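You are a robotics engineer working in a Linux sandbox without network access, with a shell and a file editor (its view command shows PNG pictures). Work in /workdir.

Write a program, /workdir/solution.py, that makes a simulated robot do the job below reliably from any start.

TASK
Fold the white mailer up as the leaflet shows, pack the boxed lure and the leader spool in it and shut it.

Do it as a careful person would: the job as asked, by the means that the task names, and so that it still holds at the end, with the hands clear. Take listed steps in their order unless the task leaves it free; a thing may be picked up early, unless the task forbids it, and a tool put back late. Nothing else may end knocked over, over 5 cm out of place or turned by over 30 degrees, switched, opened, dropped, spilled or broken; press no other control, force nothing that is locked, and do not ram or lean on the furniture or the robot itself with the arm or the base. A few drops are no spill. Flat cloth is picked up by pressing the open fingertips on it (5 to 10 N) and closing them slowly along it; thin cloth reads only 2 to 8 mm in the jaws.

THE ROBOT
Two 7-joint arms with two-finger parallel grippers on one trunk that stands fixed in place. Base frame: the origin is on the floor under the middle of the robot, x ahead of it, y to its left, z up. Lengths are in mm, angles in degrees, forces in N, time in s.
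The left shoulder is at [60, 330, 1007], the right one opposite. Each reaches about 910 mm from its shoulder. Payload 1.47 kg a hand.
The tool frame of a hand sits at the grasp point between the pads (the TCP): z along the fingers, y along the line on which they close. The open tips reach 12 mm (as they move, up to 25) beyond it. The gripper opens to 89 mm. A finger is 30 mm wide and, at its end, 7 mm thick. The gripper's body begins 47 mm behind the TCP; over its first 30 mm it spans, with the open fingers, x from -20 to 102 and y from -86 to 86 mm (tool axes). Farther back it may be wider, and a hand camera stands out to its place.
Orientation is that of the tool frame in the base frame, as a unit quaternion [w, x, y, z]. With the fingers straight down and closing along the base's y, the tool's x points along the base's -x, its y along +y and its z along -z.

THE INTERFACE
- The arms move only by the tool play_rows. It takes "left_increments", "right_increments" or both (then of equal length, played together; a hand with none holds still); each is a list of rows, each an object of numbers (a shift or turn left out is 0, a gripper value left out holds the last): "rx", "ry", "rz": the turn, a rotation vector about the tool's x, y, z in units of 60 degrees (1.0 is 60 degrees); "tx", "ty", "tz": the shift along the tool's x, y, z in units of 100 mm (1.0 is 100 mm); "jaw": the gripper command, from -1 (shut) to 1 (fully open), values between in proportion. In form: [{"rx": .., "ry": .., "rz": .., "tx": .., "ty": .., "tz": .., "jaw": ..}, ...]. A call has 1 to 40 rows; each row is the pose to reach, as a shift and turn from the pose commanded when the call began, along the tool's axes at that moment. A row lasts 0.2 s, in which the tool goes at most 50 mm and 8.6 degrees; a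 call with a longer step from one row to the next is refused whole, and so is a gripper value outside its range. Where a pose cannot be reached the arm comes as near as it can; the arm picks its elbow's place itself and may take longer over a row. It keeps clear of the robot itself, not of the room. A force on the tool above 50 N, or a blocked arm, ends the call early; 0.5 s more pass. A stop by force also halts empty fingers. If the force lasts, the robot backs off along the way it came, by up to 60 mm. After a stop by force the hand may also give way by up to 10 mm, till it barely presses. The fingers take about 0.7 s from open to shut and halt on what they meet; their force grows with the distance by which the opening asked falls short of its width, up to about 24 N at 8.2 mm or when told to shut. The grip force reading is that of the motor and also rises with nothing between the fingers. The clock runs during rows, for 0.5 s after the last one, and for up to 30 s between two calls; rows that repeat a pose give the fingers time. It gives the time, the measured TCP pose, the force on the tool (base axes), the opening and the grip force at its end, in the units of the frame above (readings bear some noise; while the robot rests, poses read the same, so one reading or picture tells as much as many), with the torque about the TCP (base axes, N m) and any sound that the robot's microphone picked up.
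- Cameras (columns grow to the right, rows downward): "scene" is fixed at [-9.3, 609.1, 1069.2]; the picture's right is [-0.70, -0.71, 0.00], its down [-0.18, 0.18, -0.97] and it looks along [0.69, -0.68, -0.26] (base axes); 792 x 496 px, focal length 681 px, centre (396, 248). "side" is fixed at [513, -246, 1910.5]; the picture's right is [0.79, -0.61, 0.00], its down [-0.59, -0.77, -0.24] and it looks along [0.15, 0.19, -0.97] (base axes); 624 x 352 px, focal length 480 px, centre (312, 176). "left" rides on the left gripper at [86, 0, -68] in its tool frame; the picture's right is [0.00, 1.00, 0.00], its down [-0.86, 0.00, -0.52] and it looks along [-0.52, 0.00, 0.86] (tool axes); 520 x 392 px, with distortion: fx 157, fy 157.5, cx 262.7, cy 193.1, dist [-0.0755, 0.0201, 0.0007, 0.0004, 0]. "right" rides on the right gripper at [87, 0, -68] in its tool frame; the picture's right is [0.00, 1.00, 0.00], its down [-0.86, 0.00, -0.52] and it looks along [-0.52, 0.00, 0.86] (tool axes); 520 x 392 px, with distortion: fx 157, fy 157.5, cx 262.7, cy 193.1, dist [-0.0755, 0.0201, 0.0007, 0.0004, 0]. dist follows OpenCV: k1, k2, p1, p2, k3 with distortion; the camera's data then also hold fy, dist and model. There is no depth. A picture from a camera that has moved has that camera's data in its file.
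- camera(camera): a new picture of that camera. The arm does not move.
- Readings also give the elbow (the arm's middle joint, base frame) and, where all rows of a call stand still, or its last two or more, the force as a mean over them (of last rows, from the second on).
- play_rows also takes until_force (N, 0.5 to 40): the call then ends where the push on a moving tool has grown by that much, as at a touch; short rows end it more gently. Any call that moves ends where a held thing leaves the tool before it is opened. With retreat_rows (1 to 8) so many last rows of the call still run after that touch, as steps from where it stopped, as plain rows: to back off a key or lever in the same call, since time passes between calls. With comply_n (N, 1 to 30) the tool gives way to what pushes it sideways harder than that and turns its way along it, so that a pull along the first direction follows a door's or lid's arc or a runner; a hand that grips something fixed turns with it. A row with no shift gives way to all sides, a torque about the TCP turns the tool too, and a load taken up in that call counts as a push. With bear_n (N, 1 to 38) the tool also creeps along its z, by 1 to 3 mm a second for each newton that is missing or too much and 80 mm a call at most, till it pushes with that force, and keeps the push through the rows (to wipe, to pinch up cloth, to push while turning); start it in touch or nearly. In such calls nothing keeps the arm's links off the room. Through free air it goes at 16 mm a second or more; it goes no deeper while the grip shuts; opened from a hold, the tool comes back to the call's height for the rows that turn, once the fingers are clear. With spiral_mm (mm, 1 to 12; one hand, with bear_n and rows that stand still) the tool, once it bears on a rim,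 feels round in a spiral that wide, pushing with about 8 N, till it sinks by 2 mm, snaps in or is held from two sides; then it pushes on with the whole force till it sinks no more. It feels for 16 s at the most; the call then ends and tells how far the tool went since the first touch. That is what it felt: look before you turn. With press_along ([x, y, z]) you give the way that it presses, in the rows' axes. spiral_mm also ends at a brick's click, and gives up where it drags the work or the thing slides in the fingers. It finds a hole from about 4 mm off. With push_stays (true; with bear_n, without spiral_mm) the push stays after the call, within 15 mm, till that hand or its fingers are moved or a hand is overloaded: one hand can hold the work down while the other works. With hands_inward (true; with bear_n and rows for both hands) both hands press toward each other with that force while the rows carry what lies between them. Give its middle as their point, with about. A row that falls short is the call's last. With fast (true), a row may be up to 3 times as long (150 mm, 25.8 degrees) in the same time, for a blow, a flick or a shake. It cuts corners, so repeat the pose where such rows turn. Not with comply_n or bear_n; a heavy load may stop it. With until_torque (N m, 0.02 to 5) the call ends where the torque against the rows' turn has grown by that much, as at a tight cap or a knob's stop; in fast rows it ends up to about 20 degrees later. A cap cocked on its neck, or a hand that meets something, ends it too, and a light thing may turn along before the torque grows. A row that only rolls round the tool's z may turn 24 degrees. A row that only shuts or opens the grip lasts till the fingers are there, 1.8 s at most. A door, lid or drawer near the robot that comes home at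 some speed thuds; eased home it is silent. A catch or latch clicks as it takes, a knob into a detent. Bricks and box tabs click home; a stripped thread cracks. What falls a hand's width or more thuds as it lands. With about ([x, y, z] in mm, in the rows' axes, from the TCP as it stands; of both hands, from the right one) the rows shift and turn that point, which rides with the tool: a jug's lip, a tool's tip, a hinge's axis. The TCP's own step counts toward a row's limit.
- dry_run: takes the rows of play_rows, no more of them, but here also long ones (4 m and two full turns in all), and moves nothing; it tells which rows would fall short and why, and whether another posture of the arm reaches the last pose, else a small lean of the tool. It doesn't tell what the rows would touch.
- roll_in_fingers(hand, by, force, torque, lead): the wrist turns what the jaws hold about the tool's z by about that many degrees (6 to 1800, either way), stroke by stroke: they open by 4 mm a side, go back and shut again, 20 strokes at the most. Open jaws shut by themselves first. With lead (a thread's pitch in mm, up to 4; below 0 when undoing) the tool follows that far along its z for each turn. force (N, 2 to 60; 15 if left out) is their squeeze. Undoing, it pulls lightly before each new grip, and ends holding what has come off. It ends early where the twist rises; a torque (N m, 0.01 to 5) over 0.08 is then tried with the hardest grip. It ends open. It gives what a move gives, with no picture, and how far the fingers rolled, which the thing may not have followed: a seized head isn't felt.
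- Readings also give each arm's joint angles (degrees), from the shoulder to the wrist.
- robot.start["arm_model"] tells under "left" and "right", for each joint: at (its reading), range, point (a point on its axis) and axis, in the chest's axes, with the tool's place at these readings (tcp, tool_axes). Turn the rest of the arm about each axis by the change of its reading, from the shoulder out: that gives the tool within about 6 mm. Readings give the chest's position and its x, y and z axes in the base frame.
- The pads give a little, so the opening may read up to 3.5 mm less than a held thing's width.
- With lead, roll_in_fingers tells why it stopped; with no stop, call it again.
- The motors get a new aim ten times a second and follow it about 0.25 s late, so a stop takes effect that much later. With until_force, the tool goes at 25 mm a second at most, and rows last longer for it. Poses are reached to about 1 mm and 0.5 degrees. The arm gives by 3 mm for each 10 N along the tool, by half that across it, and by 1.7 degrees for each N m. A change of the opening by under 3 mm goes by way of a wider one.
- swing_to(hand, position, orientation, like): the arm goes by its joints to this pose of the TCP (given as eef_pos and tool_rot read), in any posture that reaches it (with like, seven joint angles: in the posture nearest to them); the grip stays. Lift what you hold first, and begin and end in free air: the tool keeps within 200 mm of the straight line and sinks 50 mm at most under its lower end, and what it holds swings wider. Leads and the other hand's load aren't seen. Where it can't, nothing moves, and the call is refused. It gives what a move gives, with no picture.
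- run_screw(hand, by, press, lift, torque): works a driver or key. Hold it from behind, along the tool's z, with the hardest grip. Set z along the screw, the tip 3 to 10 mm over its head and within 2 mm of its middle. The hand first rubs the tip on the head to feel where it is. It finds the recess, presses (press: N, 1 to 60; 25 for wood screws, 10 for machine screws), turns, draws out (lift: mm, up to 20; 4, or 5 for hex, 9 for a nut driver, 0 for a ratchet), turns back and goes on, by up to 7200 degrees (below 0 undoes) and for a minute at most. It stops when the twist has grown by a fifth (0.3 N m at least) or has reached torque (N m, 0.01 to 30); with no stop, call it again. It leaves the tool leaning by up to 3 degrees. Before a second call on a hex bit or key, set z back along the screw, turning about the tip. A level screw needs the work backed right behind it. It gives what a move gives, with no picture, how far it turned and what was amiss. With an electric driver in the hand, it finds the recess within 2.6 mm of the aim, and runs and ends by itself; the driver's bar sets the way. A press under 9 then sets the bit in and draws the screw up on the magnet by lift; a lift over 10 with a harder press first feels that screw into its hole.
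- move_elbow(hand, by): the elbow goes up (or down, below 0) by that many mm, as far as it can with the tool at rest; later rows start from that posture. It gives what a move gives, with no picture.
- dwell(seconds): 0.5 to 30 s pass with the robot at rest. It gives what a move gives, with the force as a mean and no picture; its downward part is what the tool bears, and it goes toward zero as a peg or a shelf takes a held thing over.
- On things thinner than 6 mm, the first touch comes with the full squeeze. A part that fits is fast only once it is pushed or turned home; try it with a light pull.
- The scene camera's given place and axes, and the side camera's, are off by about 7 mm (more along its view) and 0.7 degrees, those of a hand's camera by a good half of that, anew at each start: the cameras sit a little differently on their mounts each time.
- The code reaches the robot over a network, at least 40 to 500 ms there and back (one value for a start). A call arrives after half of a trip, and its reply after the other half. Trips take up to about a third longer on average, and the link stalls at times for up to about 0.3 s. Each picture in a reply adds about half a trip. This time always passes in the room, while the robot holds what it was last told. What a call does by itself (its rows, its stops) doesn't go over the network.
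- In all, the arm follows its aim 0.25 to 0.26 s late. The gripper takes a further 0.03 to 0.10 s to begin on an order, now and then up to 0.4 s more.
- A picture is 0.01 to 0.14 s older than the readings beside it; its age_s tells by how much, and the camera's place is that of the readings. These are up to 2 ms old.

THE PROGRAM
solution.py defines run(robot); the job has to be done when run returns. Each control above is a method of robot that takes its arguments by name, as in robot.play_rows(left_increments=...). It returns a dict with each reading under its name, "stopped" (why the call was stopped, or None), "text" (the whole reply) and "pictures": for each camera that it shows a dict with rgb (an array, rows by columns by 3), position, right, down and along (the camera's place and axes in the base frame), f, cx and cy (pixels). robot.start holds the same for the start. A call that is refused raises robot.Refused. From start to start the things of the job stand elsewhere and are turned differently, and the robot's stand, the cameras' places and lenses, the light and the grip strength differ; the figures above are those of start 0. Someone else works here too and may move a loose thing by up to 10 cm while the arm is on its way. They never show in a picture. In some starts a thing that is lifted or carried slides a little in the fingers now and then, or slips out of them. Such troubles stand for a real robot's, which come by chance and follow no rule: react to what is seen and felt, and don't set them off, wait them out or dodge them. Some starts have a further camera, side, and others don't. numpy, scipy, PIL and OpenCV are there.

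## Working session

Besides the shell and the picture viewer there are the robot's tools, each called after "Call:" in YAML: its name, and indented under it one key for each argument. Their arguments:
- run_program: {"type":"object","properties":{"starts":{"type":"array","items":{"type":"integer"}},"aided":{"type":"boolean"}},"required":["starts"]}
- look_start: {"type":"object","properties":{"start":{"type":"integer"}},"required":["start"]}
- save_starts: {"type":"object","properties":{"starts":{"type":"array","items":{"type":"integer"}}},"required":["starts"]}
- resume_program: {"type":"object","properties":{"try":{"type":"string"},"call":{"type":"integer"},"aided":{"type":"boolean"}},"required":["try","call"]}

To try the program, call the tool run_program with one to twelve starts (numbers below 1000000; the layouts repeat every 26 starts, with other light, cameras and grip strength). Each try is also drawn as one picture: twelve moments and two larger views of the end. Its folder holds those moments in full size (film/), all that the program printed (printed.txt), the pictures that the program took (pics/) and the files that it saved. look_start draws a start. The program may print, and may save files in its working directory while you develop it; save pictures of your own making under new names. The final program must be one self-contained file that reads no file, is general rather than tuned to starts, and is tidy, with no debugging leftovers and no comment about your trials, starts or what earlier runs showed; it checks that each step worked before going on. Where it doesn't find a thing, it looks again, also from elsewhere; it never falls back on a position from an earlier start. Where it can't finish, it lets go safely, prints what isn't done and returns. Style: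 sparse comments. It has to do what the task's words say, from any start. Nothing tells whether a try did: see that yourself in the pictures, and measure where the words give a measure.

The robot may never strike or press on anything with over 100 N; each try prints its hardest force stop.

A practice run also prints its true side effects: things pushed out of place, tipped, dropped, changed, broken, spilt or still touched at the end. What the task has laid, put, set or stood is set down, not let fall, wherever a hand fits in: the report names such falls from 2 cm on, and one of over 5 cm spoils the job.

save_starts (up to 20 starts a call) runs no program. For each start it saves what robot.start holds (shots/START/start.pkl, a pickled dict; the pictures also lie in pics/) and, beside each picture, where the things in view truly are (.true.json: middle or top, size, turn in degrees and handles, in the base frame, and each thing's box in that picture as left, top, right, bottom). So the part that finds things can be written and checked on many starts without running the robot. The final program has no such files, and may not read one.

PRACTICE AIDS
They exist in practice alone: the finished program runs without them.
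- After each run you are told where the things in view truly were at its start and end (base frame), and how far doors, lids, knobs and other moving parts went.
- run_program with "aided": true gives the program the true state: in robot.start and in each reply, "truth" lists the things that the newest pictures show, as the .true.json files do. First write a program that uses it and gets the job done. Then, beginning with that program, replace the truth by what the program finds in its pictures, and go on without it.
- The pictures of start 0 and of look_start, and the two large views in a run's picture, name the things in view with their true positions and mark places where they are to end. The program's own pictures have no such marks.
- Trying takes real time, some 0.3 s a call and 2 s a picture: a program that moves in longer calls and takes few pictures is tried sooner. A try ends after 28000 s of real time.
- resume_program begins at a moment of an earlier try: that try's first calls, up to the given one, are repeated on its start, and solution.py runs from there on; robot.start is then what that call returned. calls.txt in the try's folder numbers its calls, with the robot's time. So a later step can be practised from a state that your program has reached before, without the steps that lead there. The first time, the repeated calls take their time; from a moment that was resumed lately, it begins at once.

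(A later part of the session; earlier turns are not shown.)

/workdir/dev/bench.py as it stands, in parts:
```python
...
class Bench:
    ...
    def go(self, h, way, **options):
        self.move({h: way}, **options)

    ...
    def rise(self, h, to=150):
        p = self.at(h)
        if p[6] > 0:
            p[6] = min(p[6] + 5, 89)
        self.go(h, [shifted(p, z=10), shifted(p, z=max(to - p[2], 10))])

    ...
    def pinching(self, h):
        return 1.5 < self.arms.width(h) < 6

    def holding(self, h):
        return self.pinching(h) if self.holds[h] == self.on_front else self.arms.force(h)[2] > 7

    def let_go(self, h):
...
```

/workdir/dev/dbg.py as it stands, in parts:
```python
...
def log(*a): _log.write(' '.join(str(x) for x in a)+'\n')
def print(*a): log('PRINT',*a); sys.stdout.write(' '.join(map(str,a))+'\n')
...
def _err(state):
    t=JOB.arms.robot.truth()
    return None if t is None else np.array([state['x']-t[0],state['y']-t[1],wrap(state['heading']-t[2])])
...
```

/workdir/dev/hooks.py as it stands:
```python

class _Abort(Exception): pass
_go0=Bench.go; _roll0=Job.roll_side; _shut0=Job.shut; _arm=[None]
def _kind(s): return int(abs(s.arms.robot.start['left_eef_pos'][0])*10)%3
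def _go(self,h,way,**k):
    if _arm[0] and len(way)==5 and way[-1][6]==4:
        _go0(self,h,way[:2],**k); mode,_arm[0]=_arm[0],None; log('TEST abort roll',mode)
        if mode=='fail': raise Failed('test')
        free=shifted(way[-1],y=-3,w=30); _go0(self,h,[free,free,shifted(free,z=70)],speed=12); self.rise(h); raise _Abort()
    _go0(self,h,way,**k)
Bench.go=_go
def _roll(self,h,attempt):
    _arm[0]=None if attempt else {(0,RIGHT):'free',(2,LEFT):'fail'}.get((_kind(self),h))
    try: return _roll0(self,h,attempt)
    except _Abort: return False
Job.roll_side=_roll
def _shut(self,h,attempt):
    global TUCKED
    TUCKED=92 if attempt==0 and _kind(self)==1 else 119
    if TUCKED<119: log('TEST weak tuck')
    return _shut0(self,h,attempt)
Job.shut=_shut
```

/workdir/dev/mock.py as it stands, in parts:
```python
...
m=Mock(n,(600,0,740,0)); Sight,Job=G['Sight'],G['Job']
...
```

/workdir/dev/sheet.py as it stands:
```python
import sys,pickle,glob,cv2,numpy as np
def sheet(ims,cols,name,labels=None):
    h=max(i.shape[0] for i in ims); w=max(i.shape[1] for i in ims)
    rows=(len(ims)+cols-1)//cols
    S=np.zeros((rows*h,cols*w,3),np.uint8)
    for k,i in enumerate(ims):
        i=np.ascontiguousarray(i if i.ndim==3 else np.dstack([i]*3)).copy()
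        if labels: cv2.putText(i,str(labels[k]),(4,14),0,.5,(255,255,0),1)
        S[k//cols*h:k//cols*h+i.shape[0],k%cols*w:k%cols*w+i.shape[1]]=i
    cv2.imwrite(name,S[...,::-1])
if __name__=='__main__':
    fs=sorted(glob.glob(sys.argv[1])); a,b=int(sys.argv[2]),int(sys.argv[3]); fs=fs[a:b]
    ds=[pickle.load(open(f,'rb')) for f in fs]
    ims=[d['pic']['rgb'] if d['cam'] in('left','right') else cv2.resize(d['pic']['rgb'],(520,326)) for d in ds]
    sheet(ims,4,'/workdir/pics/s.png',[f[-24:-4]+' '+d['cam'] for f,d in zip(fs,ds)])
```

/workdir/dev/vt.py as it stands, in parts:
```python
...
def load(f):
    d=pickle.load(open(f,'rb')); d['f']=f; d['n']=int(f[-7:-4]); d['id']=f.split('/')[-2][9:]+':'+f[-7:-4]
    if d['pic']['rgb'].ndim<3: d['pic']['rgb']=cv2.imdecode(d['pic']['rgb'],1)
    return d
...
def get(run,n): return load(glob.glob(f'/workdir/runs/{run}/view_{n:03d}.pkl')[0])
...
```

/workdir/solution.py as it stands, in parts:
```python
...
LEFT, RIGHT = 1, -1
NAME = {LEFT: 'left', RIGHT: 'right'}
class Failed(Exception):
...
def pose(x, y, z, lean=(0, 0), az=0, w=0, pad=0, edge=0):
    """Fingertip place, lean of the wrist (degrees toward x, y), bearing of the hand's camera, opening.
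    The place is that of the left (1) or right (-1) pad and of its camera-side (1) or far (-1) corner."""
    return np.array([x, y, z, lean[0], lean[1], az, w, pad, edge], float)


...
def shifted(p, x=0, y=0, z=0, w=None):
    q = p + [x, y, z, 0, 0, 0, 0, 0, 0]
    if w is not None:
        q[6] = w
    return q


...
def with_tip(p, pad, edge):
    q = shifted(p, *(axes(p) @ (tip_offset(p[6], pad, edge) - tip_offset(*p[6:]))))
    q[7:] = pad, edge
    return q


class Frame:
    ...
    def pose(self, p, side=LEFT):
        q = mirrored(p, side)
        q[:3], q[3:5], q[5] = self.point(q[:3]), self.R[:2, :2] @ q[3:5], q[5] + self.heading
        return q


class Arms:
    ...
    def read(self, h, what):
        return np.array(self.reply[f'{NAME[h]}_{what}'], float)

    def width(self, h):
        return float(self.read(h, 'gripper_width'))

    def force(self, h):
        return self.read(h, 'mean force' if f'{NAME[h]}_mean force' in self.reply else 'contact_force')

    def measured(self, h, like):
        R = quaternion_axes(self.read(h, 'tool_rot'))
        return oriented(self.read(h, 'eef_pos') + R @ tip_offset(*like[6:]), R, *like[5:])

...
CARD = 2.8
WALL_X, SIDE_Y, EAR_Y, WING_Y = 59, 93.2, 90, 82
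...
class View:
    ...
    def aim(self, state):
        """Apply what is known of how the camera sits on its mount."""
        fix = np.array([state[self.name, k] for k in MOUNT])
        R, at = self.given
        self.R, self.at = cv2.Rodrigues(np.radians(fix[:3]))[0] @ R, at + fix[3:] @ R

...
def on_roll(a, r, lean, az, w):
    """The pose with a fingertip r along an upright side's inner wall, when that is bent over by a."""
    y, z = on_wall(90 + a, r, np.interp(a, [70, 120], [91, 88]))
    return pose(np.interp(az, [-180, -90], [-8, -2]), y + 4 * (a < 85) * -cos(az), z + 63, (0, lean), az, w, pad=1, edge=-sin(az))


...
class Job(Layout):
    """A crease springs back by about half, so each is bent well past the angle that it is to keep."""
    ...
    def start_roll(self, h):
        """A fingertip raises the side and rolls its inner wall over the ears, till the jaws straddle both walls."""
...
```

```bash
cd /workdir/runs; for s in 262 266; do echo == $s; grep -n "roll_side\|start_roll\|heard\|STOP\|break_side:2[0-9]" 061_start$s/log.txt | cut -d: -f2- | cut -c1-150; grep "LOOK\|CALIB" 061_start$s/log.txt | sed -n '1p;7,18p' | cut -c1-150; done
```

```text
== 262
  [10] STOP stopped in row 12 (right hand): the force on the tool changed by as much as was asked; the commanded pose now 
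  [16] STOP stopped in row 4 (left hand): the force on the tool changed by as much as was asked; the commanded pose now li
  [36] STOP stopped in row 4 (right hand): the force on the tool changed by as much as was asked; the commanded pose now l
[167] break_side:20<make_side l[ 1.6 -2.6  7.1]w3 r[ 0.6 -0.9  0.5]w30 ri=3 rbe=77 rt=30 ro=37 rfe=84 M[592, 9, 741, -1, 0]
[168] break_side:21<make_side l[ 1.4 -2.4  6.7]w3 r[-0.3  0.9  0.8]w46 rt=28
[174] start_roll:5<roll_side l[ 0.2 -0.2  7.2]w3 r[-0.1 -3.1 -0. ]w50 B=81 rbe=90 ro=90 rfe=90
[175] start_roll:8<roll_side l[0.2 1.1 7.4]w3 r[ 0.4 -0.8  1.2]w50 ri=6 rt=39 M[591, 11, 741, 0, 0]
[176] start_roll:8<roll_side l[0.1 0.8 7.5]w3 r[ 0.6 -1.2  2. ]w54 ri=11 rt=58
[177] start_roll:8<roll_side l[-0.3  0.9  7. ]w3 r[ 0.4 -0.3  1.6]w58 B=83 rt=69
[178] start_roll:8<roll_side l[-0.2  0.8  7.5]w3 r[ 0.1 -1.1  1.9]w58 ri=13 rt=76
[179] roll_side:7<make_side l[-0.   0.8  7. ]w3 r[0.  1.2 1.7]w31 B=85 ri=62 rt=93
[180] roll_side:8<make_side l[0.1 0.5 7.1]w3 r[0.2 0.8 4.8]w9 ri=108 rt=72
[181] roll_side:13<make_side l[0.5 0.1 6.4]w3 r[-6.3 -2.1 17.1]w9
[182] roll_side:13<make_side l[0.8 0.4 6.4]w3 r[-8.1 -3.4 21.7]w9 ri=100 rt=80
  [183] heard click, click
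[183] roll_side:15<make_side l[0.3 2.1 6.6]w3 r[0.  0.5 0.8]w30
[214] break_side:20<make_side l[-0.2  0.1 -0.8]w30 r[2.2 1.6 6.7]w3 lbe=78 lo=37 li=3 lt=29 lfe=84 M[592, 14, 742, 0, 1]
[215] break_side:21<make_side l[-0.2  1.4 -0.5]w46 r[1.2 2.9 6.3]w3
[220] reach:3<start_roll l[ 0.9 -0.6  0.9]w50 r[-0.3  0.2  7.3]w3 lt=28
[221] start_roll:5<roll_side l[ 0.3  0.7 -0.8]w50 r[-0.5 -0.1  7. ]w3 lbe=89 lo=89 lfe=90
[222] start_roll:8<roll_side l[-1.   1.2  0.3]w50 r[-0.1  0.1  6.8]w3 li=5 lt=39
[223] start_roll:8<roll_side l[0.6 1.2 2. ]w55 r[ 0.  -0.2  7. ]w3 li=11 lt=57
[224] start_roll:8<roll_side l[0.6 0.1 1.5]w58 r[-0.3 -0.6  6.9]w3 lt=71
[225] start_roll:8<roll_side l[0.4 1.3 1.5]w58 r[ 0.1 -0.8  6.5]w3 lt=79
[226] roll_side:7<make_side l[-0.3 -0.6  1.4]w32 r[-0.3 -0.3  6.7]w3 li=63 lt=91
[227] roll_side:8<make_side l[ 0.  -0.1  2.9]w9 r[-0.1 -0.7  6.5]w3 li=108 lt=72
[228] roll_side:13<make_side l[-4.9  1.7 14.4]w9 r[ 0.7 -0.4  5.6]w3
[229] roll_side:13<make_side l[-6.3  2.9 18.6]w9 r[ 0.8 -0.1  5.4]w3 li=102 lt=78
[230] roll_side:15<make_side l[-0.1 -0.2 -0.1]w30 r[-1.1  0.6  6.9]w3 li=101
  [231] heard click, click
[231] roll_side:17<make_side l[-4.5  1.6 12.2]w0 r[0.1 0.1 5.4]w3 li=98 lt=81
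[95] CALIBRATE err [-0.6  0.3  0. ] [-0.1 -0.  -0.1  1.7 -0.1  7.5  0.2  0.2  0.2  4.3  0.1 -0.4]
[140] LOOK r True 0.92 105 0.7s err [-0.3 -0.2  0.1] [503.3   7.5   0.7]
[144] LOOK r True 0.96 115 0.7s err [-0.4 -0.2  0.2] [503.8   9.7   1.3]
[150] LOOK r True 0.94 99 0.7s err [ 0.6 -0.1  0. ] [589.9   8.8  -0.8] lbe=-44/-39
[158] LOOK r True 0.95 130 0.8s err [-0.5  0.1  0. ] [590.4   9.6  -0.1] rbe=77/76 rfe=87/78 B=88/87 lbe=-44/-39
[170] LOOK r True 0.94 99 1.2s err [-0.5  1.  -0. ] [591.2  10.4  -0.6] ro=32/37 rt=27/28 ri=4/3 lbe=-44/-39 rfe=88/83
[188] LOOK r True 0.93 99 1.1s err [-0.7  1.5 -0.1] [591.   12.5  -0.3] ro=89/90 rt=81/80 ri=98/99 lbe=-44/-39 rbe=81/90
[191] LOOK l True 0.96 168 0.7s err [-0.4 -0.4  0.1] [590.7  10.7  -0.1]
[197] LOOK l True 0.96 141 0.8s err [-0.5 -0.5  0.1] [590.4  11.6   0.1]
[205] LOOK l True 0.96 138 0.8s err [-0.1 -0.6  0. ] [590.5  11.7   0.3] lbe=77/75 lfe=82/77 B=86/85
[217] LOOK l True 0.96 96 0.9s err [-1.6 -1.1 -0.2] [589.6  11.8   0. ] lo=36/37 lt=27/28 li=4/3
[236] LOOK l True 0.98 94 0.9s err [-2.1 -1.6 -0.1] [588.    9.6  -0.1] lo=89/90 lt=81/81 li=98/98 lbe=81/90 lfe=85/90
[244] LOOK r True 0.96 106 0.5s err [-1.1  1.2 -0. ] [588.8  12.2  -0. ]
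== 266
  [10] STOP stopped in row 12 (left hand): the force on the tool changed by as much as was asked; the commanded pose now l
[111] break_side:20<make_side l[-0.3  0.   0.8]w3 r[-0.5 -0.7  0.2]w30 ri=4 rt=31 ro=31 rfe=83 rbe=76 lbe=-37 M[590, 10, 748, 0, 4]
[112] break_side:21<make_side l[-0.1  0.5  0.5]w3 r[0.3 1.2 0.5]w46 rt=28 ro=28
[117] reach:3<start_roll l[-0.3 -0.9  0.1]w3 r[ 0.7 -0.3  0.6]w50 rfe=81 lbe=-35
[118] start_roll:5<roll_side l[ 0.4  2.  -0. ]w3 r[-0.6 -1.9  0.2]w50 ro=89 rfe=90 rbe=89
[119] start_roll:8<roll_side l[0.6 3.4 0.1]w3 r[-0.5 -3.1  1.6]w50 ri=7 rt=47 ro=90 M[590, 13, 748, 1, 3]
[120] start_roll:8<roll_side l[ 1.   1.7 -0.2]w3 r[-1.3 -1.5  3.6]w53 ri=10 rt=67
[121] start_roll:8<roll_side l[-0.4  0.1  0.1]w3 r[ 0.3 -0.1  1.5]w58 rt=77 lo=1 M[589, 12, 745, 0, 2]
[122] start_roll:8<roll_side l[-0.1  0.4  0.3]w3 r[ 0.2 -0.3  1.6]w58 rt=85 F=88
[123] roll_side:7<make_side l[-0.1  1.4 -0.1]w3 r[ 0.1 -1.1  3.4]w31 ri=56 rt=99 B=86
[124] roll_side:8<make_side l[ 1.6  0.4 -0.1]w3 r[-1.  -0.8  7.4]w10 ri=105 rt=75 M[590, 14, 744, 0, 1]
[125] roll_side:13<make_side l[ 2.6 -0.1  0.1]w3 r[-5.  -2.7 16.3]w10
  [126] heard click, click
[126] roll_side:13<make_side l[ 3.5  0.4 -0.6]w3 r[-7.7 -4.9 24.9]w10 ri=100 rt=80
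[127] roll_side:15<make_side l[ 0.  -0.5  0.1]w3 r[ 0.2 -0.4  0.1]w30
[158] break_side:20<make_side l[-0.1  0.6  0.7]w30 r[0.8 2.5 7.3]w3 lfe=85 lo=39 lbe=80 lt=31 li=2
[159] break_side:21<make_side l[-0.2 -0.6 -0.7]w46 r[0.7 1.9 8. ]w3 lt=29
[165] start_roll:5<roll_side l[0.7 1.3 0.1]w50 r[-0.6 -0.3  7.7]w3 lfe=90 lo=90 lbe=90
[166] start_roll:8<roll_side l[-0.5  0.6  1.2]w50 r[-0.   0.2  7.6]w3 lt=41 li=5
[167] start_roll:8<roll_side l[-0.6  1.4  1.6]w55 r[-0.1 -0.5  7.5]w3 lt=59 li=9
[168] start_roll:8<roll_side l[0.1 0.6 1.8]w58 r[-0.6 -0.7  7.5]w3 lt=71
[169] start_roll:8<roll_side l[0.1 0.7 1.6]w58 r[-0.2 -1.   7.3]w3 lt=80
[170] roll_side:7<make_side l[ 0.4 -0.9  1.7]w31 r[-0.3 -0.5  7.2]w3 lt=98 li=57
[171] roll_side:8<make_side l[-2.1 -0.2  7.5]w9 r[0.3 0.2 6.7]w3 lt=71 li=109
[172] roll_side:13<make_side l[-9.3  3.6 20.9]w9 r[1.5 0.7 5.5]w3 lt=74 li=107
  [173] heard click, click
[173] roll_side:13<make_side l[-9.3  4.8 25.3]w9 r[1.5 0.5 5.6]w3 lt=80 li=100
[174] roll_side:15<make_side l[ 0.5 -0.2  0. ]w30 r[-1.1 -1.5  8.5]w3
[39] CALIBRATE err [-0.4  0.   0.1] [ 0.3 -0.1  0.5 -1.9  0.   1.4  0.1 -0.1  0.6 -1.2 -2.2 -2.5]
[84] LOOK r True 0.90 111 1.0s err [-0.3  0.4  0.1] [506.3   6.7   1.8]
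[88] LOOK r True 0.87 75 0.6s err [-0.9  0.6  0.2] [507.2   7.7   2.1] B=97/93 lbe=-44/-38
[94] LOOK r True 0.87 104 0.6s err [ 0.4  0.3 -0.1] [590.2   9.8  -0.7] B=98/92 lbe=-42/-38
[102] LOOK r True 0.96 136 1.1s err [-0.1  0.4  0. ] [591.7  11.4   0.3] rbe=77/76 rfe=86/79 B=89/87 lbe=-42/-38
[114] LOOK r True 0.94 78 0.9s err [-1.8  0.5 -0.7] [588.3  13.1  -0.5] ro=35/28 rt=36/28 ri=13/4 lbe=-42/-36 rfe=86/82
[132] LOOK r True 0.98 88 1.0s err [-0.5  0.9 -0.2] [590.   13.5  -0.4] ro=91/90 rt=81/80 ri=98/99 lbe=-42/-34 rbe=78/90
[135] LOOK l True 0.96 166 0.7s err [-0.4 -0.7  0.1] [588.5  11.6  -0.2]
[141] LOOK l True 0.96 142 0.8s err [-0.8 -0.8 -0.2] [588.5  11.2  -0.4]
[149] LOOK l True 0.96 142 0.8s err [-0.2 -1.2 -0. ] [588.9  11.5  -0.1] lbe=77/77 lfe=79/77 B=87/86
[161] LOOK l True 0.97 98 1.0s err [-0.7 -1.3 -0.2] [588.4  11.9  -0.3] lo=35/39 lt=27/29 li=4/2 lfe=78/84
[179] LOOK l True 0.98 101 1.3s err [-1.6 -1.8 -0.2] [587.1  10.1  -0.4] lo=90/90 lt=81/80 li=98/99 lbe=82/90 lfe=82/90
[190] LOOK r True 0.98 107 0.7s err [-1.5  1.2 -0. ] [586.3  12.7  -0.4]
```

```bash
cd /workdir/runs; grep -l "roll_side" 05*/log.txt | while read f; do awk -v f=$f '/roll_side:[0-9]+<make_side/ {print f, $0}' $f | grep -E "w(1[3-9]|2[0-9]) " | grep -v "w2[0-9] *$" | head -0; done; grep -n "roll_side" 05[5-8]_start228/log.txt | cut -c1-150 | head -24; grep "FEEL" 061*/log.txt 059*/log.txt | awk '{printf "%s ", $NF}'; echo; sed -n '/on_front/,+0p' 061_start266/log.txt | head -8 | cut -c1-140; grep "break_side\|fold_ear" 061_start266/log.txt | head -17 | cut -c1-150
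python - <<'E'
import glob,numpy as np
for d in sorted(glob.glob('/workdir/runs/060_*')):
    L=[l.split() for l in open(d+'/calls.txt')]
    t=np.array([float(l[1]) for l in L]); dt=np.diff(t)
    hits=[i+2 for i in range(len(dt)-4) if abs(dt[i]-3.25)<.35 and abs(dt[i+1]-3.8)<.4 and abs(dt[i-1]-1.4)<.3 and abs(dt[i-2]-3.2)<.4]
    print(d[-3:],[(i,dt[i-1:i+6].round(1).tolist()) for i in hits])
E
```

```text
057_start228/log.txt:104:[148] reach:3<roll_side l[ 0.9 -1.6  2.7]w2 r[-0.4 -0.3  0.6]w50 M[596, 9, 741, 0, 0]
057_start228/log.txt:105:[149] roll_side:12<make_side l[0.3 1.1 5.5]w2 r[-0.1 -2.6 -0.9]w50 rbe=90 ro=90 rfe=90
057_start228/log.txt:106:[150] roll_side:17<make_side l[0.4 0.9 5.2]w2 r[ 0.2 -0.9  0.8]w50 rt=42 ri=4
057_start228/log.txt:107:[151] roll_side:17<make_side l[0.2 0.7 5.5]w2 r[ 0.4 -1.6  1.3]w55 rt=60 ri=9
057_start228/log.txt:108:[152] roll_side:17<make_side l[-0.7  1.6  5.3]w3 r[-0.1 -0.6  1.6]w58 rt=70
057_start228/log.txt:109:[153] roll_side:17<make_side l[-0.3  1.4  5.5]w3 r[ 0.9 -0.3  2.5]w52 rt=86 ri=20
057_start228/log.txt:111:[154] roll_side:17<make_side l[-0.1  0.8  4.4]w3 r[ 1.  -3.   5.8]w31 B=85 rt=95 ri=58
057_start228/log.txt:113:[155] roll_side:17<make_side l[0.8 1.3 3.9]w3 r[-0.3 -2.2  4.7]w31 rt=98 ri=54
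057_start228/log.txt:114:[156] roll_side:17<make_side l[-0.4  1.1  6.5]w3 r[ 0.1 -2.   3.1]w32
057_start228/log.txt:115:[157] roll_side:19<make_side l[-0.3  0.1  5.8]w3 r[-0.6  1.5  6.3]w20 rt=79 ri=90
057_start228/log.txt:116:[158] roll_side:19<make_side l[0.3 0.1 5.5]w3 r[-6.  -1.7 18.1]w19 rt=77 ri=93
057_start228/log.txt:117:[159] roll_side:19<make_side l[ 0.5 -0.3  4.8]w3 r[-8.8 -3.  24.8]w19
057_start228/log.txt:118:[160] roll_side:21<make_side l[ 0.2 -0.9  4.8]w3 r[ 0.7 -0.6  0.5]w30 rbe=84 rt=57 ro=51 ri=54 rfe=86
057_start228/log.txt:119:[161] roll_side:23<make_side l[ 0.4 -0.7  4.9]w3 r[-4.3  0.3 10.1]w0 rbe=88 rt=61 ri=58
057_start228/log.txt:120:[162] rise:4<roll_side l[ 1.4 -0.4  4.6]w3 r[ 0.3  0.8 -0.4]w0 rbe=84 rt=57 ri=54
057_start228/log.txt:123:[170] roll_side:12<make_side l[-0.5  0.9  5.1]w3 r[ 0.3 -2.2 -0.9]w50 rbe=90 ro=90 rfe=90
057_start228/log.txt:124:[171] roll_side:17<make_side l[-0.1  0.8  5.3]w3 r[ 0.2  0.2 -0.2]w50 rbe=84 ro=51 rfe=86
057_start228/log.txt:125:[172] roll_side:17<make_side l[-0.3  0.8  5.3]w3 r[ 0.1 -0.1 -0. ]w54
057_start228/log.txt:126:[173] roll_side:17<make_side l[-0.4  0.6  5.1]w3 r[-0.2 -0.1  0.1]w58
057_start228/log.txt:127:[174] roll_side:17<make_side l[1.  1.1 4.4]w3 r[-5.9 -6.8 19.2]w53 rbe=94 rt=75 ro=55 ri=41 M[598, 12, 741, 0, 0]
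057_start228/log.txt:129:[175] roll_side:17<make_side l[ 0.4 -0.7  0.6]w3 r[-1.5  0.2  4.5]w36 rbe=87 rt=54 ri=65 M[599, 14, 742, 0, 0]
057_start228/log.txt:131:[176] roll_side:17<make_side l[0.1 2.7 4.8]w3 r[ 1.7 -0.1 11.7]w38 B=87 rt=62 ro=52 ri=56 M[596, 13, 741, 0, 0]
057_start228/log.txt:132:[177] roll_side:17<make_side l[-0.2  4.2  3.7]w3 r[-1.7 -2.9 12.6]w39 rt=67 ri=51
057_start228/log.txt:133:[178] roll_side:19<make_side l[-0.3  3.3  3.5]w3 r[-2.4  4.6 19.5]w38 rbe=84 rt=70 ro=50 ri=48
739.90 739.80 739.90 739.90 739.90 739.70 740.00 739.80 739.90 740.00 739.70 739.70 739.80 739.70 
[87] on_front:6<keep l[-2.3  1.6 11.2]w3 F=90 B=93
[138] on_front:6<keep r[-1.6 -0.8  6.6]w3
[139] press:6<on_front r[-1.9 -1.3  8.9]w3 F=90
[140] press:6<on_front r[-2.4 -2.1 11.8]w3
[228] on_front:6<keep l[-3.9  2.3  9.8]w3 M[583, 12, 741, 0, 0]
[229] press:6<on_front l[-1.8  1.  10.2]w3
[248] on_front:6<keep r[-0.5 -0.4  5.1]w3 M[544, 11, 741, 0, 0]
[249] press:6<on_front r[-2.  -1.5 10.5]w3
[96] fold_ear:12<fold_ears l[-1.9  0.   9.2]w3 r[-0.  -1.  -0.3]w0 rbe=145 B=90
[97] fold_ear:13<fold_ears l[-1.6  0.   8.7]w3 r[-0.1  0.3  0.4]w0 rbe=76 B=87
[99] fold_ear:12<fold_ears l[-1.2 -0.7  8. ]w3 r[ 1.  -0.2  0.2]w0 rfe=151 M[592, 11, 741, 0, 0]
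[100] fold_ear:13<fold_ears l[-1.4 -0.2  8.1]w3 r[-0.1  0.6 -0.7]w0 rfe=79
[104] break_side:13<make_side l[-1.   1.   7.8]w3 r[-0.5 -7.3  5.1]w47
[105] break_side:14<make_side l[-0.8  4.6  7.1]w3 r[ 0.2 -3.7  1.4]w46 ri=15 rt=19 ro=9 M[593, 15, 741, 0, 0]
[106] break_side:15<make_side l[-0.9  4.2  7. ]w3 r[-0.5 -2.1  1.6]w46 ri=13 rt=50 ro=7
[107] break_side:16<make_side l[0.1 2.6 6.8]w3 r[ 0.1 -0.7 -0.6]w46 ri=3 rt=22 ro=-0
[108] break_side:17<make_side l[-0.1  2.5  6.2]w3 r[ 0.  -1.1  0.9]w46 ri=10 rt=42 ro=4
[109] break_side:18<make_side l[0.9 0.  5.8]w3 r[-1.4  2.1 -0.1]w4 ri=14 rt=56 ro=9 M[592, 12, 741, 0, 0]
[110] break_side:19<make_side l[ 1.5  2.8 -0.2]w3 r[-1.7 -3.1  3. ]w4 ri=0 rt=28 ro=62 rfe=87 rbe=85 B=85 lo=3 M[591, 15, 746, 1, 3]
[111] break_side:20<make_side l[-0.3  0.   0.8]w3 r[-0.5 -0.7  0.2]w30 ri=4 rt=31 ro=31 rfe=83 rbe=76 lbe=-37 M[590, 10, 748, 0, 4]
[112] break_side:21<make_side l[-0.1  0.5  0.5]w3 r[0.3 1.2 0.5]w46 rt=28 ro=28
[143] fold_ear:12<fold_ears l[-0.3  0.  -0.1]w0 r[-1.3 -1.5 10.6]w3 lbe=144
[144] fold_ear:13<fold_ears l[ 0.1 -0.4  0.5]w0 r[-1.4 -1.1  9.8]w3 lbe=77
[146] fold_ear:12<fold_ears l[0.5 0.6 0.2]w0 r[-0.6 -0.8  9.5]w3 lfe=149
[147] fold_ear:13<fold_ears l[-0.3 -0.2 -0.4]w0 r[-0.9 -1.   9. ]w3 lfe=78
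260 []
261 []
262 [(171, [3.8, 2.4, 2.8, 3.2, 2.1, 1.8, 3.0]), (221, [4.0, 2.0, 1.8, 3.0, 3.7, 1.2, 1.0])]
263 [(171, [4.2, 2.2, 2.0, 3.2, 1.6, 2.1, 5.6]), (217, [4.0, 2.2, 2.0, 3.2, 1.6, 2.5, 6.4])]
264 [(140, [4.2, 2.0, 1.9, 3.0, 1.5, 1.8, 5.5]), (187, [4.1, 2.0, 1.9, 3.0, 1.5, 2.5, 6.2])]
265 [(218, [4.1, 2.1, 2.0, 3.1, 1.5, 2.4, 6.3])]
266 [(124, [3.8, 2.4, 2.9, 3.2, 2.0, 1.9, 2.6])]
267 [(141, [4.2, 2.1, 1.9, 3.2, 1.5, 1.9, 5.5])]
268 []
269 []
270 [(141, [4.0, 2.0, 1.9, 3.1, 1.5, 1.8, 5.5]), (187, [4.0, 2.1, 1.8, 3.1, 1.4, 1.7, 5.4])]
271 [(186, [3.8, 2.0, 1.8, 3.1, 1.4, 2.4, 6.1])]
```

```bash
cd /workdir/dev; python - <<'E'
import cv2,numpy as np
from sheet import sheet
fs=['060_start262/pics/198_right','060_start262/pics/222_right','060_start262/pics/226_left','060_start266/pics/131_right','060_start266/pics/145_right','060_start266/pics/121_right']
ims=[]
for f in fs:
    im=cv2.imread('/workdir/runs/'+f+'.png')[...,::-1][110:300,150:390]
    im=np.uint8(255*(im/255.)**.6)
    ims.append(cv2.resize(im,None,fx=2,fy=2,interpolation=cv2.INTER_CUBIC))
sheet(ims,3,'/workdir/pics/s.png',[f[9:] for f in fs])
E
```

```text
(no output)
```

View /workdir/pics/s.png

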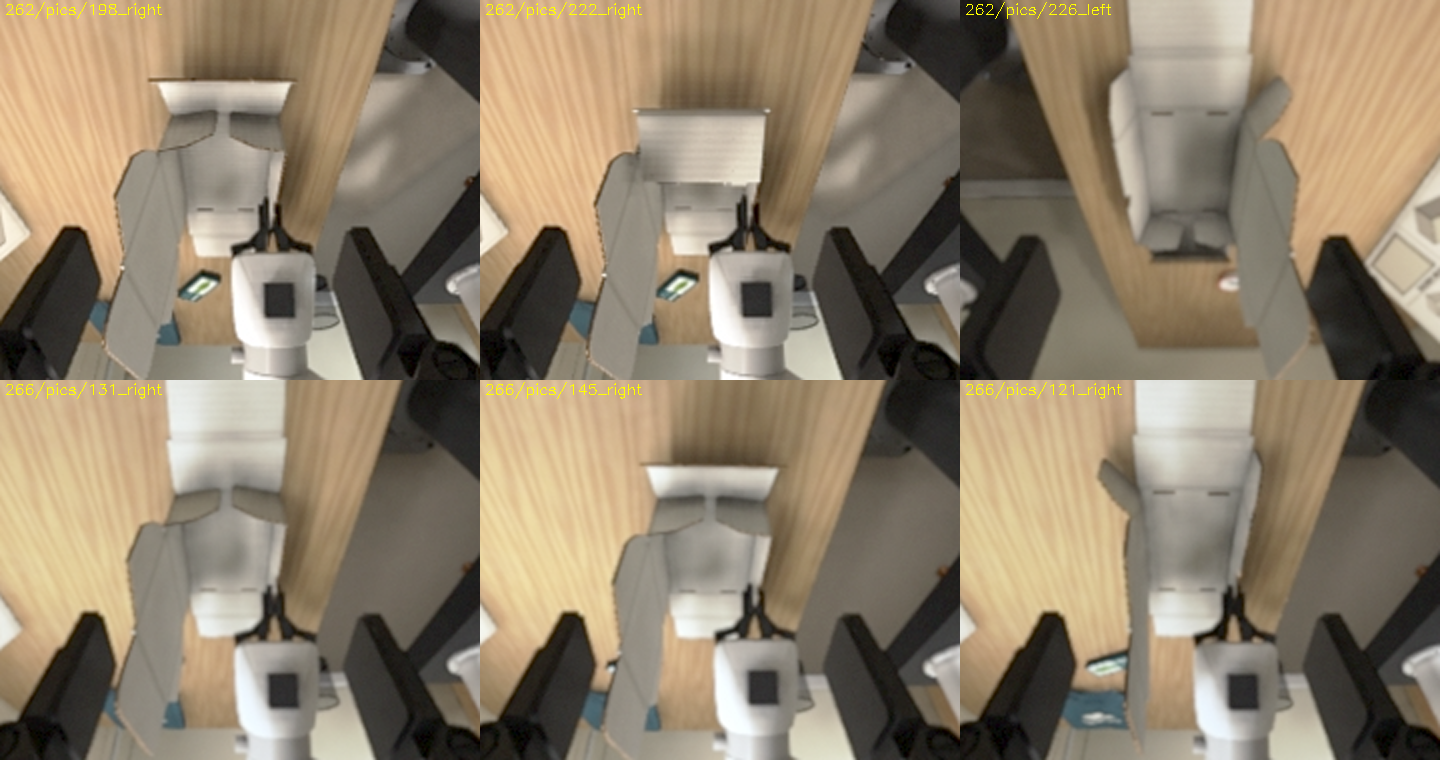

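```bash
cd /workdir/dev; python - <<'E'
s=open('bench.py').read()
s=s.replace("""        return self.pinching(h) if self.holds[h] == self.on_front else self.arms.force(h)[2] > 7
""","""        down = self.arms.force(h)[2]
        return self.pinching(h) and down > 2.5 if self.holds[h] == self.on_front else down > 7
""")
open('bench.py','w').write(s)
E
cp hooks.py hooks_sab.py
cat > hk1.py <<'E'

_LAY=[(568,0),(579,-59),(683,-10),(685,36),(571,122),(631,31),(580,48),(570,0),(631,-164),(535,-35),(557,112),(568,-96)]
def _k(s):
    t=s.arms.robot.start['truth']; t=t.get('things',t) if isinstance(t,dict) else t
    c=[x for x in t if x['name']=='white mailer'][0]['centre']
    return int(np.argmin([np.hypot(c[0]-a,c[1]-b) for a,b in _LAY]))
_P=[(0,0,-4),(0,3,0),(0,0,-3),(0,-3,0),(3,0,0),(-3,0,0),(0,-3,-3),(0,3,-3)]
def _st(s,h,tag):
    a=s.arms.robot.ang; n=NAME[h]; m=s.arms.robot.T['white mailer']; p=s.arms.measured(h,pose(0,0,0,az=s.arms.aim[h][5],w=s.arms.width(h)))
    log('X',tag,f"w{s.arms.width(h):.1f} g{float(s.arms.read(h,'gripper_force')):.0f}",s.arms.force(h)*[1,h,1],f"hold{s.arms.force(-h)[2]:.0f} o{a[n+' outer']:.0f} t{a[n+' top']:.0f} i{a[n+' inner']:.0f} B{a['back']:.0f} F{a['front']:.0f} e{a[n+' back ear']:.0f},{a[n+' front ear']:.0f} z{m['centre'][2]-741:.0f} dy{(p[1]-m['centre'][1])*h:.1f} tip{p[2]-740:.1f}",s.arms.sounds.count('click'))
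def _roll(self,h,attempt):
    k=_k(self); old=dict(self.state)
    if k<8: var,step,d='A' if h==RIGHT else 'B',False,_P[k]
    else: var,step,d='AB'[(k+(h==LEFT))%2],True,(0,0,0 if k<10 else 3*h)
    log('X ==',k,NAME[h],var,step,d,'err',_err(self.state))
    self.state['x']+=d[0]; self.state['y']+=d[1]*h; self.state['z']+=d[2]
    def clamp(z,w,lean=0): return pose(-8,SIDE_Y+CARD/2-max(w,9)/2,z,(0,lean),-180,w)
    def at(z,lean=0):
        w=self.arms.width(h); p=pose(-8,SIDE_Y+CARD/2,z,(0,lean),-180,w,pad=-1); p=with_tip(p,0,0); p[6]=0; return p
    self.start_roll(h); self.arms.sounds=''
    self.go(h,[on_roll(110,45,3,-180,51),on_roll(135,48,0,-180,42),on_roll(155,54,0,-180,31)],speed=6,rest=2); _st(self,h,'rolled')
    zs=[8]*6 if var=='A' else [15,15,15.5,16,16,16]; z0=zs[-1]
    if step:
        for z,w in zip(zs,(27,23,19,15,11,4)): self.go(h,[clamp(z,w)],speed=2,rest=2); _st(self,h,f'step{w}')
    else:
        self.go(h,[clamp(z,w) for z,w in zip(zs,(27,20,14,9,4))],speed=2,rest=4); _st(self,h,'clamp')
    for tag,way in (('shut',lambda:[at(z0)]*6),('up3',lambda:[at(z0+3)]),('up7',lambda:[at(z0+7)]),('lean5',lambda:[at(z0+3,5)]),('lean-5',lambda:[at(z0+3,-5)]),('level',lambda:[at(z0+3)]),
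                    ('open',lambda:[clamp(z0+3,36),clamp(z0+3,36),clamp(22,36)]),('again',lambda:[clamp(z,w) for z,w in zip((20,20,20,20,20),(27,20,14,9,4))])):
        if self.arms.width(h)>13: self.go(h,way(),speed=2,turn=2,rest=3); _st(self,h,'HELP '+tag)
    if self.arms.width(h)>13: raise Failed('jam')
    for z in (1,-5) if var=='A' else (9,3,-3):
        self.go(h,[clamp(z,4)],speed=2,rest=3)
    _st(self,h,'pushed')
    free=shifted(clamp(8,0),y=-3,w=30)
    self.go(h,[clamp(8,4),free,free,shifted(free,z=70)],speed=12,rest=1)
    if self.arms.sounds.count('click')<2:
        _st(self,h,'freed'); self.go(h,[clamp(z,0) for z in (78,78,78,68,62,57)],speed=3,rest=3); _st(self,h,'top')
    self.rise(h); self.state.update({q:old[q] for q in 'xyz'})
    if self.arms.sounds.count('click')<2: log('X NOT LOCKED'); raise SystemExit_()
    return True
class SystemExit_(Exception): pass
def _roll2(self,h,attempt):
    try: return _roll(self,h,attempt)
    except Failed as e: log('X FAILED',e); raise SystemExit_()
Job.roll_side=_roll2
def _stop(self): raise SystemExit_()
Job.pack_lure=_stop
_run0=run
def run(robot):
    try: _run0(robot)
    except SystemExit_: pass
E
./mk dbg.py hk1.py; python -c "import ast;ast.parse(open('/workdir/solution.py').read())"; python - <<'E'
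import pickle,glob
f=sorted(glob.glob('/workdir/runs/061_start266/view_*.pkl'))[0]
d=pickle.load(open(f,'rb')); print(d['T']['white mailer'])
E
sed -n 1,30p mock.py | cut -c1-170
```

```text
{'name': 'white mailer', 'centre': [580.0, 48.0, 741.0], 'size': [186.0, 118.0, 3.0], 'yaw': -107.0, 'tilt': 0, 'foot_top_z': [740.0, 743.0]}
import sys, pickle, numpy as np, cv2, os
from scipy.spatial.transform import Rotation as Rot
from scipy.spatial import cKDTree
from kin import Kin
os.chdir('/tmp'); G={}; exec(open('/workdir/solution.py').read(),G)
PANELS,folded,tip_offset=G['PANELS'],G['folded'],G['tip_offset']
def boxes(w):
    t=tip_offset(w,0,0)[2]; B=[]
    for s in (1,-1):
        y=lambda a,b:sorted((s*a,s*b))
        B+=[('tip',(-15,15),y(w/2,w/2+6.5),(t-42,t)),('tip',(-8,8),y(w/2+6.5,w/2+12.5),(t-45,t-11))]
        k=51+35*min(1,w/89)**.8; 
        for f in (0,.33,.66,1):
            yy=(w/2+16)*(1-f)+k*f; zz=(t-45)*(1-f)-42*f
            B.append(('link',(-14,14),y(max(0,yy-22),yy),(zz-8,zz+4)))
    B+=[('body',(-20,28),(-51,51),(-150,-47)),('cam',(75,105),(-21,21),(-98,-62)),('cam',(28,75),(-8,8),(-125,-95)),('back',(-55,-20),(-30,30),(-118,-82)),('wrist',(-37,3
    return B
_c={}
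def cloud(w):
    w=round(w/3)*3
    if w not in _c:
        P=[];L=[]
        for n,*r in boxes(w):
            st=4 if n in('tip','link') else 7
            g=np.stack(np.meshgrid(*[np.linspace(a,b,max(2,int((b-a)/st)+1)) for a,b in r],indexing='ij'),-1)
            m=np.ones(g.shape[:3],bool); m[1:-1,1:-1,1:-1]=False; p=g[m]
            if n=='wrist': p[:,:2]*=37/np.maximum(np.hypot(p[:,0],p[:,1]),37)[:,None]
            P.append(p); L+=[n]*len(p)
        _c[w]=np.vstack(P),np.array(L)
    return _c[w]
```

Call:
run_program:
  starts: [260,261,262,263,264,265,266,267,268,269,270,271]
  aided: true

```text
start 260: the program ran to its end; ended at 517 s after 199 calls; force stops 0; side effects: mailer front is still touched; picture: runs/062_start260/film.png
truly, at the start (base frame, mm): white mailer middle [568.0, 0.0, 741.0], turned -65.0 degrees; boxed lure middle [649.0, 284.0, 749.0], turned 15.0 degrees; white mailer inside top [572.0, 2.0, 743.0], turned -65.0 degrees; leader spool middle [753.0, -236.0, 748.0], turned 122.0 degrees; white mailer left inner wall middle [488.0, 174.0, 741.0], turned to 0.0 degrees (shut 90.0, open 0.0); white mailer left wall top middle [502.0, 143.0, 741.0], turned to 0.0 degrees (shut 90.0, open 0.0); white mailer left outer wall middle [516.0, 113.0, 741.0], turned to -0.0 degrees (shut 90.0, open 0.0); white mailer left back ear middle [599.0, 142.0, 741.0], turned to 0.0 degrees (shut 90.0, open 0.0); white mailer left front ear middle [439.0, 69.0, 741.0], turned to -0.0 degrees (shut 90.0, open 0.0); white mailer left lid wing middle [686.0, 170.0, 741.0], turned to 0.0 degrees (shut 90.0, open 0.0); white mailer back wall middle [649.0, 38.0, 741.0], turned to -0.0 degrees (shut 90.0, open 0.0); white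 mailer front wall middle [487.0, -37.0, 741.0], turned to 0.0 degrees (shut 90.0, open 0.0); white mailer lid middle [729.0, 74.0, 741.0], turned to -0.0 degrees (shut 90.0, open 0.0); white mailer tuck flap middle [806.0, 110.0, 741.0], turned to -0.0 degrees (shut 90.0, open 0.0); white mailer right outer wall middle [620.0, -113.0, 741.0], turned to -0.0 degrees (shut 90.0, open 0.0); white mailer right back ear middle [697.0, -68.0, 741.0], turned to 0.0 degrees (shut 90.0, open 0.0)
truly, at the end (base frame, mm): white mailer middle [591.0, 10.0, 741.0], turned -90.0 degrees; boxed lure middle [674.0, 328.0, 749.0], turned 14.0 degrees; white mailer inside top [595.0, 10.0, 743.0], turned -90.0 degrees; leader spool middle [689.0, -260.0, 748.0], turned 122.0 degrees; white mailer front wall middle [532.0, 10.0, 772.0], turned to 89.6 degrees (shut 90.0, open 0.0); white mailer right front ear middle [558.0, -80.0, 771.0], turned to 89.5 degrees (shut 90.0, open 0.0); white mailer right wall top middle [591.0, -80.0, 803.0], turned to 80.0 degrees (shut 90.0, open 0.0); white mailer right inner wall middle [591.0, -76.0, 774.0], turned to 99.2 degrees (shut 90.0, open 0.0); white mailer right outer wall middle [591.0, -83.0, 772.0], turned to 89.6 degrees (shut 90.0, open 0.0); white mailer right back ear middle [627.0, -80.0, 773.0], turned to 89.5 degrees (shut 90.0, open 0.0); white mailer back wall middle [653.0, 10.0, 772.0], turned to 84.5 degrees (shut 90.0, open 0.0); white mailer left front ear middle [558.0, 101.0, 771.0], turned to 89.5 degrees (shut 90.0, open 0.0); white mailer left inner wall middle [591.0, 97.0, 774.0], turned to 99.2 degrees (shut 90.0, open 0.0); white mailer left wall top middle [591.0, 101.0, 803.0], turned to 80.0 degrees (shut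 90.0, open 0.0); white mailer lid middle [661.0, 10.0, 859.0], turned to 0.6 degrees (shut 90.0, open 0.0); white mailer right lid wing middle [661.0, -94.0, 860.0], turned to 0.0 degrees (shut 90.0, open 0.0)
truly, parts that move: white mailer left inner wall turns from 90 (shut) to 0 (open) degrees: 0 at the start, -0.1 to 109.7 on the way, 99.2 at the end; white mailer left wall top turns from 90 (shut) to 0 (open) degrees: 0 at the start, 0 to 91 on the way, 80 at the end; white mailer left outer wall turns from 90 (shut) to 0 (open) degrees: -0 at the start, -0 to 90.4 on the way, 89.6 at the end; white mailer left back ear turns from 90 (shut) to 0 (open) degrees: 0 at the start, -75.8 to 143 on the way, 89.5 at the end; white mailer left front ear turns from 90 (shut) to 0 (open) degrees: -0 at the start, -17.2 to 148.6 on the way, 89.5 at the end; white mailer left lid wing turns from 90 (shut) to 0 (open) degrees: 0 at the start, -0.7 to 7.8 on the way, 0.3 at the end; white mailer back wall turns from 90 (shut) to 0 (open) degrees: -0 at the start, -0 to 161.7 on the way, 84.5 at the end; white mailer front wall turns from 90 (shut) to 0 (open) degrees: 0 at the start, 0 to 142.8 on the way, 89.6 at the end

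start 261: the program ran to its end; ended at 530 s after 179 calls; force stops 0; side effects: mailer front is still touched; picture: runs/062_start261/film.png
truly, at the start (base frame, mm): white mailer middle [579.0, -59.0, 741.0], turned -63.0 degrees; boxed lure middle [621.0, 326.0, 749.0], turned -151.0 degrees; white mailer inside top [583.0, -58.0, 743.0], turned -63.0 degrees; leader spool middle [573.0, -346.0, 748.0], turned -125.0 degrees; white mailer left inner wall middle [492.0, 111.0, 741.0], turned to 0.0 degrees (shut 90.0, open 0.0); white mailer left wall top middle [507.0, 81.0, 741.0], turned to 0.0 degrees (shut 90.0, open 0.0); white mailer left outer wall middle [523.0, 51.0, 741.0], turned to -0.0 degrees (shut 90.0, open 0.0); white mailer left front ear middle [448.0, 4.0, 741.0], turned to -0.0 degrees (shut 90.0, open 0.0); white mailer left back ear middle [605.0, 84.0, 741.0], turned to 0.0 degrees (shut 90.0, open 0.0); white mailer front wall middle [500.0, -100.0, 741.0], turned to 0.0 degrees (shut 90.0, open 0.0); white mailer right front ear middle [554.0, -203.0, 741.0], turned to -0.0 degrees (shut 90.0, open 0.0); white mailer left lid wing middle [691.0, 115.0, 741.0], turned to 0.0 degrees (shut 90.0, open 0.0); white mailer back wall middle [659.0, -19.0, 741.0], turned to -0.0 degrees (shut 90.0, open 0.0); white mailer right outer wall middle [636.0, -170.0, 741.0], turned to -0.0 degrees (shut 90.0, open 0.0); white mailer right wall top middle [651.0, -200.0, 741.0], turned to 0.0 degrees (shut 90.0, open 0.0); white mailer lid middle [737.0, 22.0, 741.0], turned to -0.0 degrees (shut 90.0, open 0.0)
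truly, at the end (base frame, mm): white mailer middle [591.0, 12.0, 741.0], turned -90.0 degrees; boxed lure middle [621.0, 326.0, 749.0], turned -151.0 degrees; white mailer inside top [595.0, 12.0, 743.0], turned -90.0 degrees; leader spool middle [573.0, -346.0, 748.0], turned -125.0 degrees; white mailer right front ear middle [558.0, -78.0, 771.0], turned to 89.5 degrees (shut 90.0, open 0.0); white mailer front wall middle [531.0, 12.0, 772.0], turned to 89.5 degrees (shut 90.0, open 0.0); white mailer right wall top middle [591.0, -78.0, 803.0], turned to 80.4 degrees (shut 90.0, open 0.0); white mailer right inner wall middle [591.0, -74.0, 774.0], turned to 98.8 degrees (shut 90.0, open 0.0); white mailer right outer wall middle [591.0, -82.0, 772.0], turned to 89.6 degrees (shut 90.0, open 0.0); white mailer right back ear middle [627.0, -78.0, 773.0], turned to 89.5 degrees (shut 90.0, open 0.0); white mailer back wall middle [653.0, 12.0, 772.0], turned to 84.4 degrees (shut 90.0, open 0.0); white mailer left front ear middle [557.0, 102.0, 771.0], turned to 89.5 degrees (shut 90.0, open 0.0); white mailer left inner wall middle [590.0, 98.0, 774.0], turned to 99.2 degrees (shut 90.0, open 0.0); white mailer left wall top middle [590.0, 102.0, 803.0], turned to 80.0 degrees (shut 90.0, open 0.0); white mailer lid middle [660.0, 12.0, 859.0], turned to 0.7 degrees (shut 90.0, open 0.0); white mailer right lid wing middle [661.0, -92.0, 860.0], turned to 0.0 degrees (shut 90.0, open 0.0)
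truly, parts that move: white mailer left inner wall turns from 90 (shut) to 0 (open) degrees: 0 at the start, 0 to 109.4 on the way, 99.2 at the end; white mailer left wall top turns from 90 (shut) to 0 (open) degrees: 0 at the start, 0 to 90.7 on the way, 80 at the end; white mailer left outer wall turns from 90 (shut) to 0 (open) degrees: -0 at the start, -0 to 90.4 on the way, 89.6 at the end; white mailer left front ear turns from 90 (shut) to 0 (open) degrees: -0 at the start, -15.6 to 146 on the way, 89.5 at the end; white mailer left back ear turns from 90 (shut) to 0 (open) degrees: 0 at the start, -76.6 to 142.7 on the way, 89.5 at the end; white mailer front wall turns from 90 (shut) to 0 (open) degrees: 0 at the start, 0 to 142.2 on the way, 89.5 at the end; white mailer right front ear turns from 90 (shut) to 0 (open) degrees: -0 at the start, -15.6 to 150.5 on the way, 89.5 at the end; white mailer left lid wing turns from 90 (shut) to 0 (open) degrees: 0 at the start, -0.3 to 7.4 on the way, 0.2 at the end

start 262: the program ran to its end; ended at 585 s after 226 calls; force stops 0; side effects: mailer front is still touched; picture: runs/062_start262/film.png
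truly, at the start (base frame, mm): white mailer middle [683.0, -10.0, 741.0], turned 124.0 degrees; boxed lure middle [642.0, 282.0, 749.0], turned 58.0 degrees; white mailer inside top [680.0, -12.0, 743.0], turned 124.0 degrees; leader spool middle [839.0, -250.0, 748.0], turned -34.0 degrees; white mailer tuck flap middle [466.0, -156.0, 741.0], turned to -0.0 degrees (shut 90.0, open 0.0); white mailer lid middle [536.0, -109.0, 741.0], turned to -0.0 degrees (shut 90.0, open 0.0); white mailer left lid wing middle [593.0, -196.0, 741.0], turned to 0.0 degrees (shut 90.0, open 0.0); white mailer right lid wing middle [477.0, -22.0, 741.0], turned to 0.0 degrees (shut 90.0, open 0.0); white mailer back wall middle [609.0, -60.0, 741.0], turned to -0.0 degrees (shut 90.0, open 0.0); white mailer left back ear middle [674.0, -156.0, 741.0], turned to 0.0 degrees (shut 90.0, open 0.0); white mailer right inner wall middle [577.0, 149.0, 741.0], turned to 0.0 degrees (shut 90.0, open 0.0); white mailer right back ear middle [545.0, 37.0, 741.0], turned to 0.0 degrees (shut 90.0, open 0.0); white mailer right wall top middle [596.0, 121.0, 741.0], turned to 0.0 degrees (shut 90.0, open 0.0); white mailer right outer wall middle [614.0, 93.0, 741.0], turned to -0.0 degrees (shut 90.0, open 0.0); white mailer left outer wall middle [752.0, -113.0, 741.0], turned to -0.0 degrees (shut 90.0, open 0.0); white mailer right front ear middle [692.0, 135.0, 741.0], turned to -0.0 degrees (shut 90.0, open 0.0)
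truly, at the end (base frame, mm): white mailer middle [589.0, 12.0, 741.0], turned -90.0 degrees; boxed lure middle [648.0, 339.0, 749.0], turned 59.0 degrees; white mailer inside top [593.0, 12.0, 743.0], turned -90.0 degrees; leader spool middle [673.0, -289.0, 748.0], turned -34.0 degrees; white mailer right front ear middle [556.0, -79.0, 771.0], turned to 89.5 degrees (shut 90.0, open 0.0); white mailer front wall middle [529.0, 12.0, 772.0], turned to 89.6 degrees (shut 90.0, open 0.0); white mailer right wall top middle [589.0, -79.0, 803.0], turned to 80.1 degrees (shut 90.0, open 0.0); white mailer right inner wall middle [589.0, -75.0, 774.0], turned to 99.1 degrees (shut 90.0, open 0.0); white mailer right outer wall middle [589.0, -82.0, 772.0], turned to 89.6 degrees (shut 90.0, open 0.0); white mailer right back ear middle [624.0, -79.0, 773.0], turned to 89.5 degrees (shut 90.0, open 0.0); white mailer back wall middle [650.0, 11.0, 772.0], turned to 85.8 degrees (shut 90.0, open 0.0); white mailer left front ear middle [556.0, 102.0, 771.0], turned to 89.5 degrees (shut 90.0, open 0.0); white mailer left inner wall middle [589.0, 98.0, 774.0], turned to 99.1 degrees (shut 90.0, open 0.0); white mailer lid middle [656.0, 11.0, 860.0], turned to 0.7 degrees (shut 90.0, open 0.0); white mailer left wall top middle [589.0, 102.0, 803.0], turned to 80.1 degrees (shut 90.0, open 0.0); white mailer right lid wing middle [655.0, -93.0, 861.0], turned to 0.2 degrees (shut 90.0, open 0.0)
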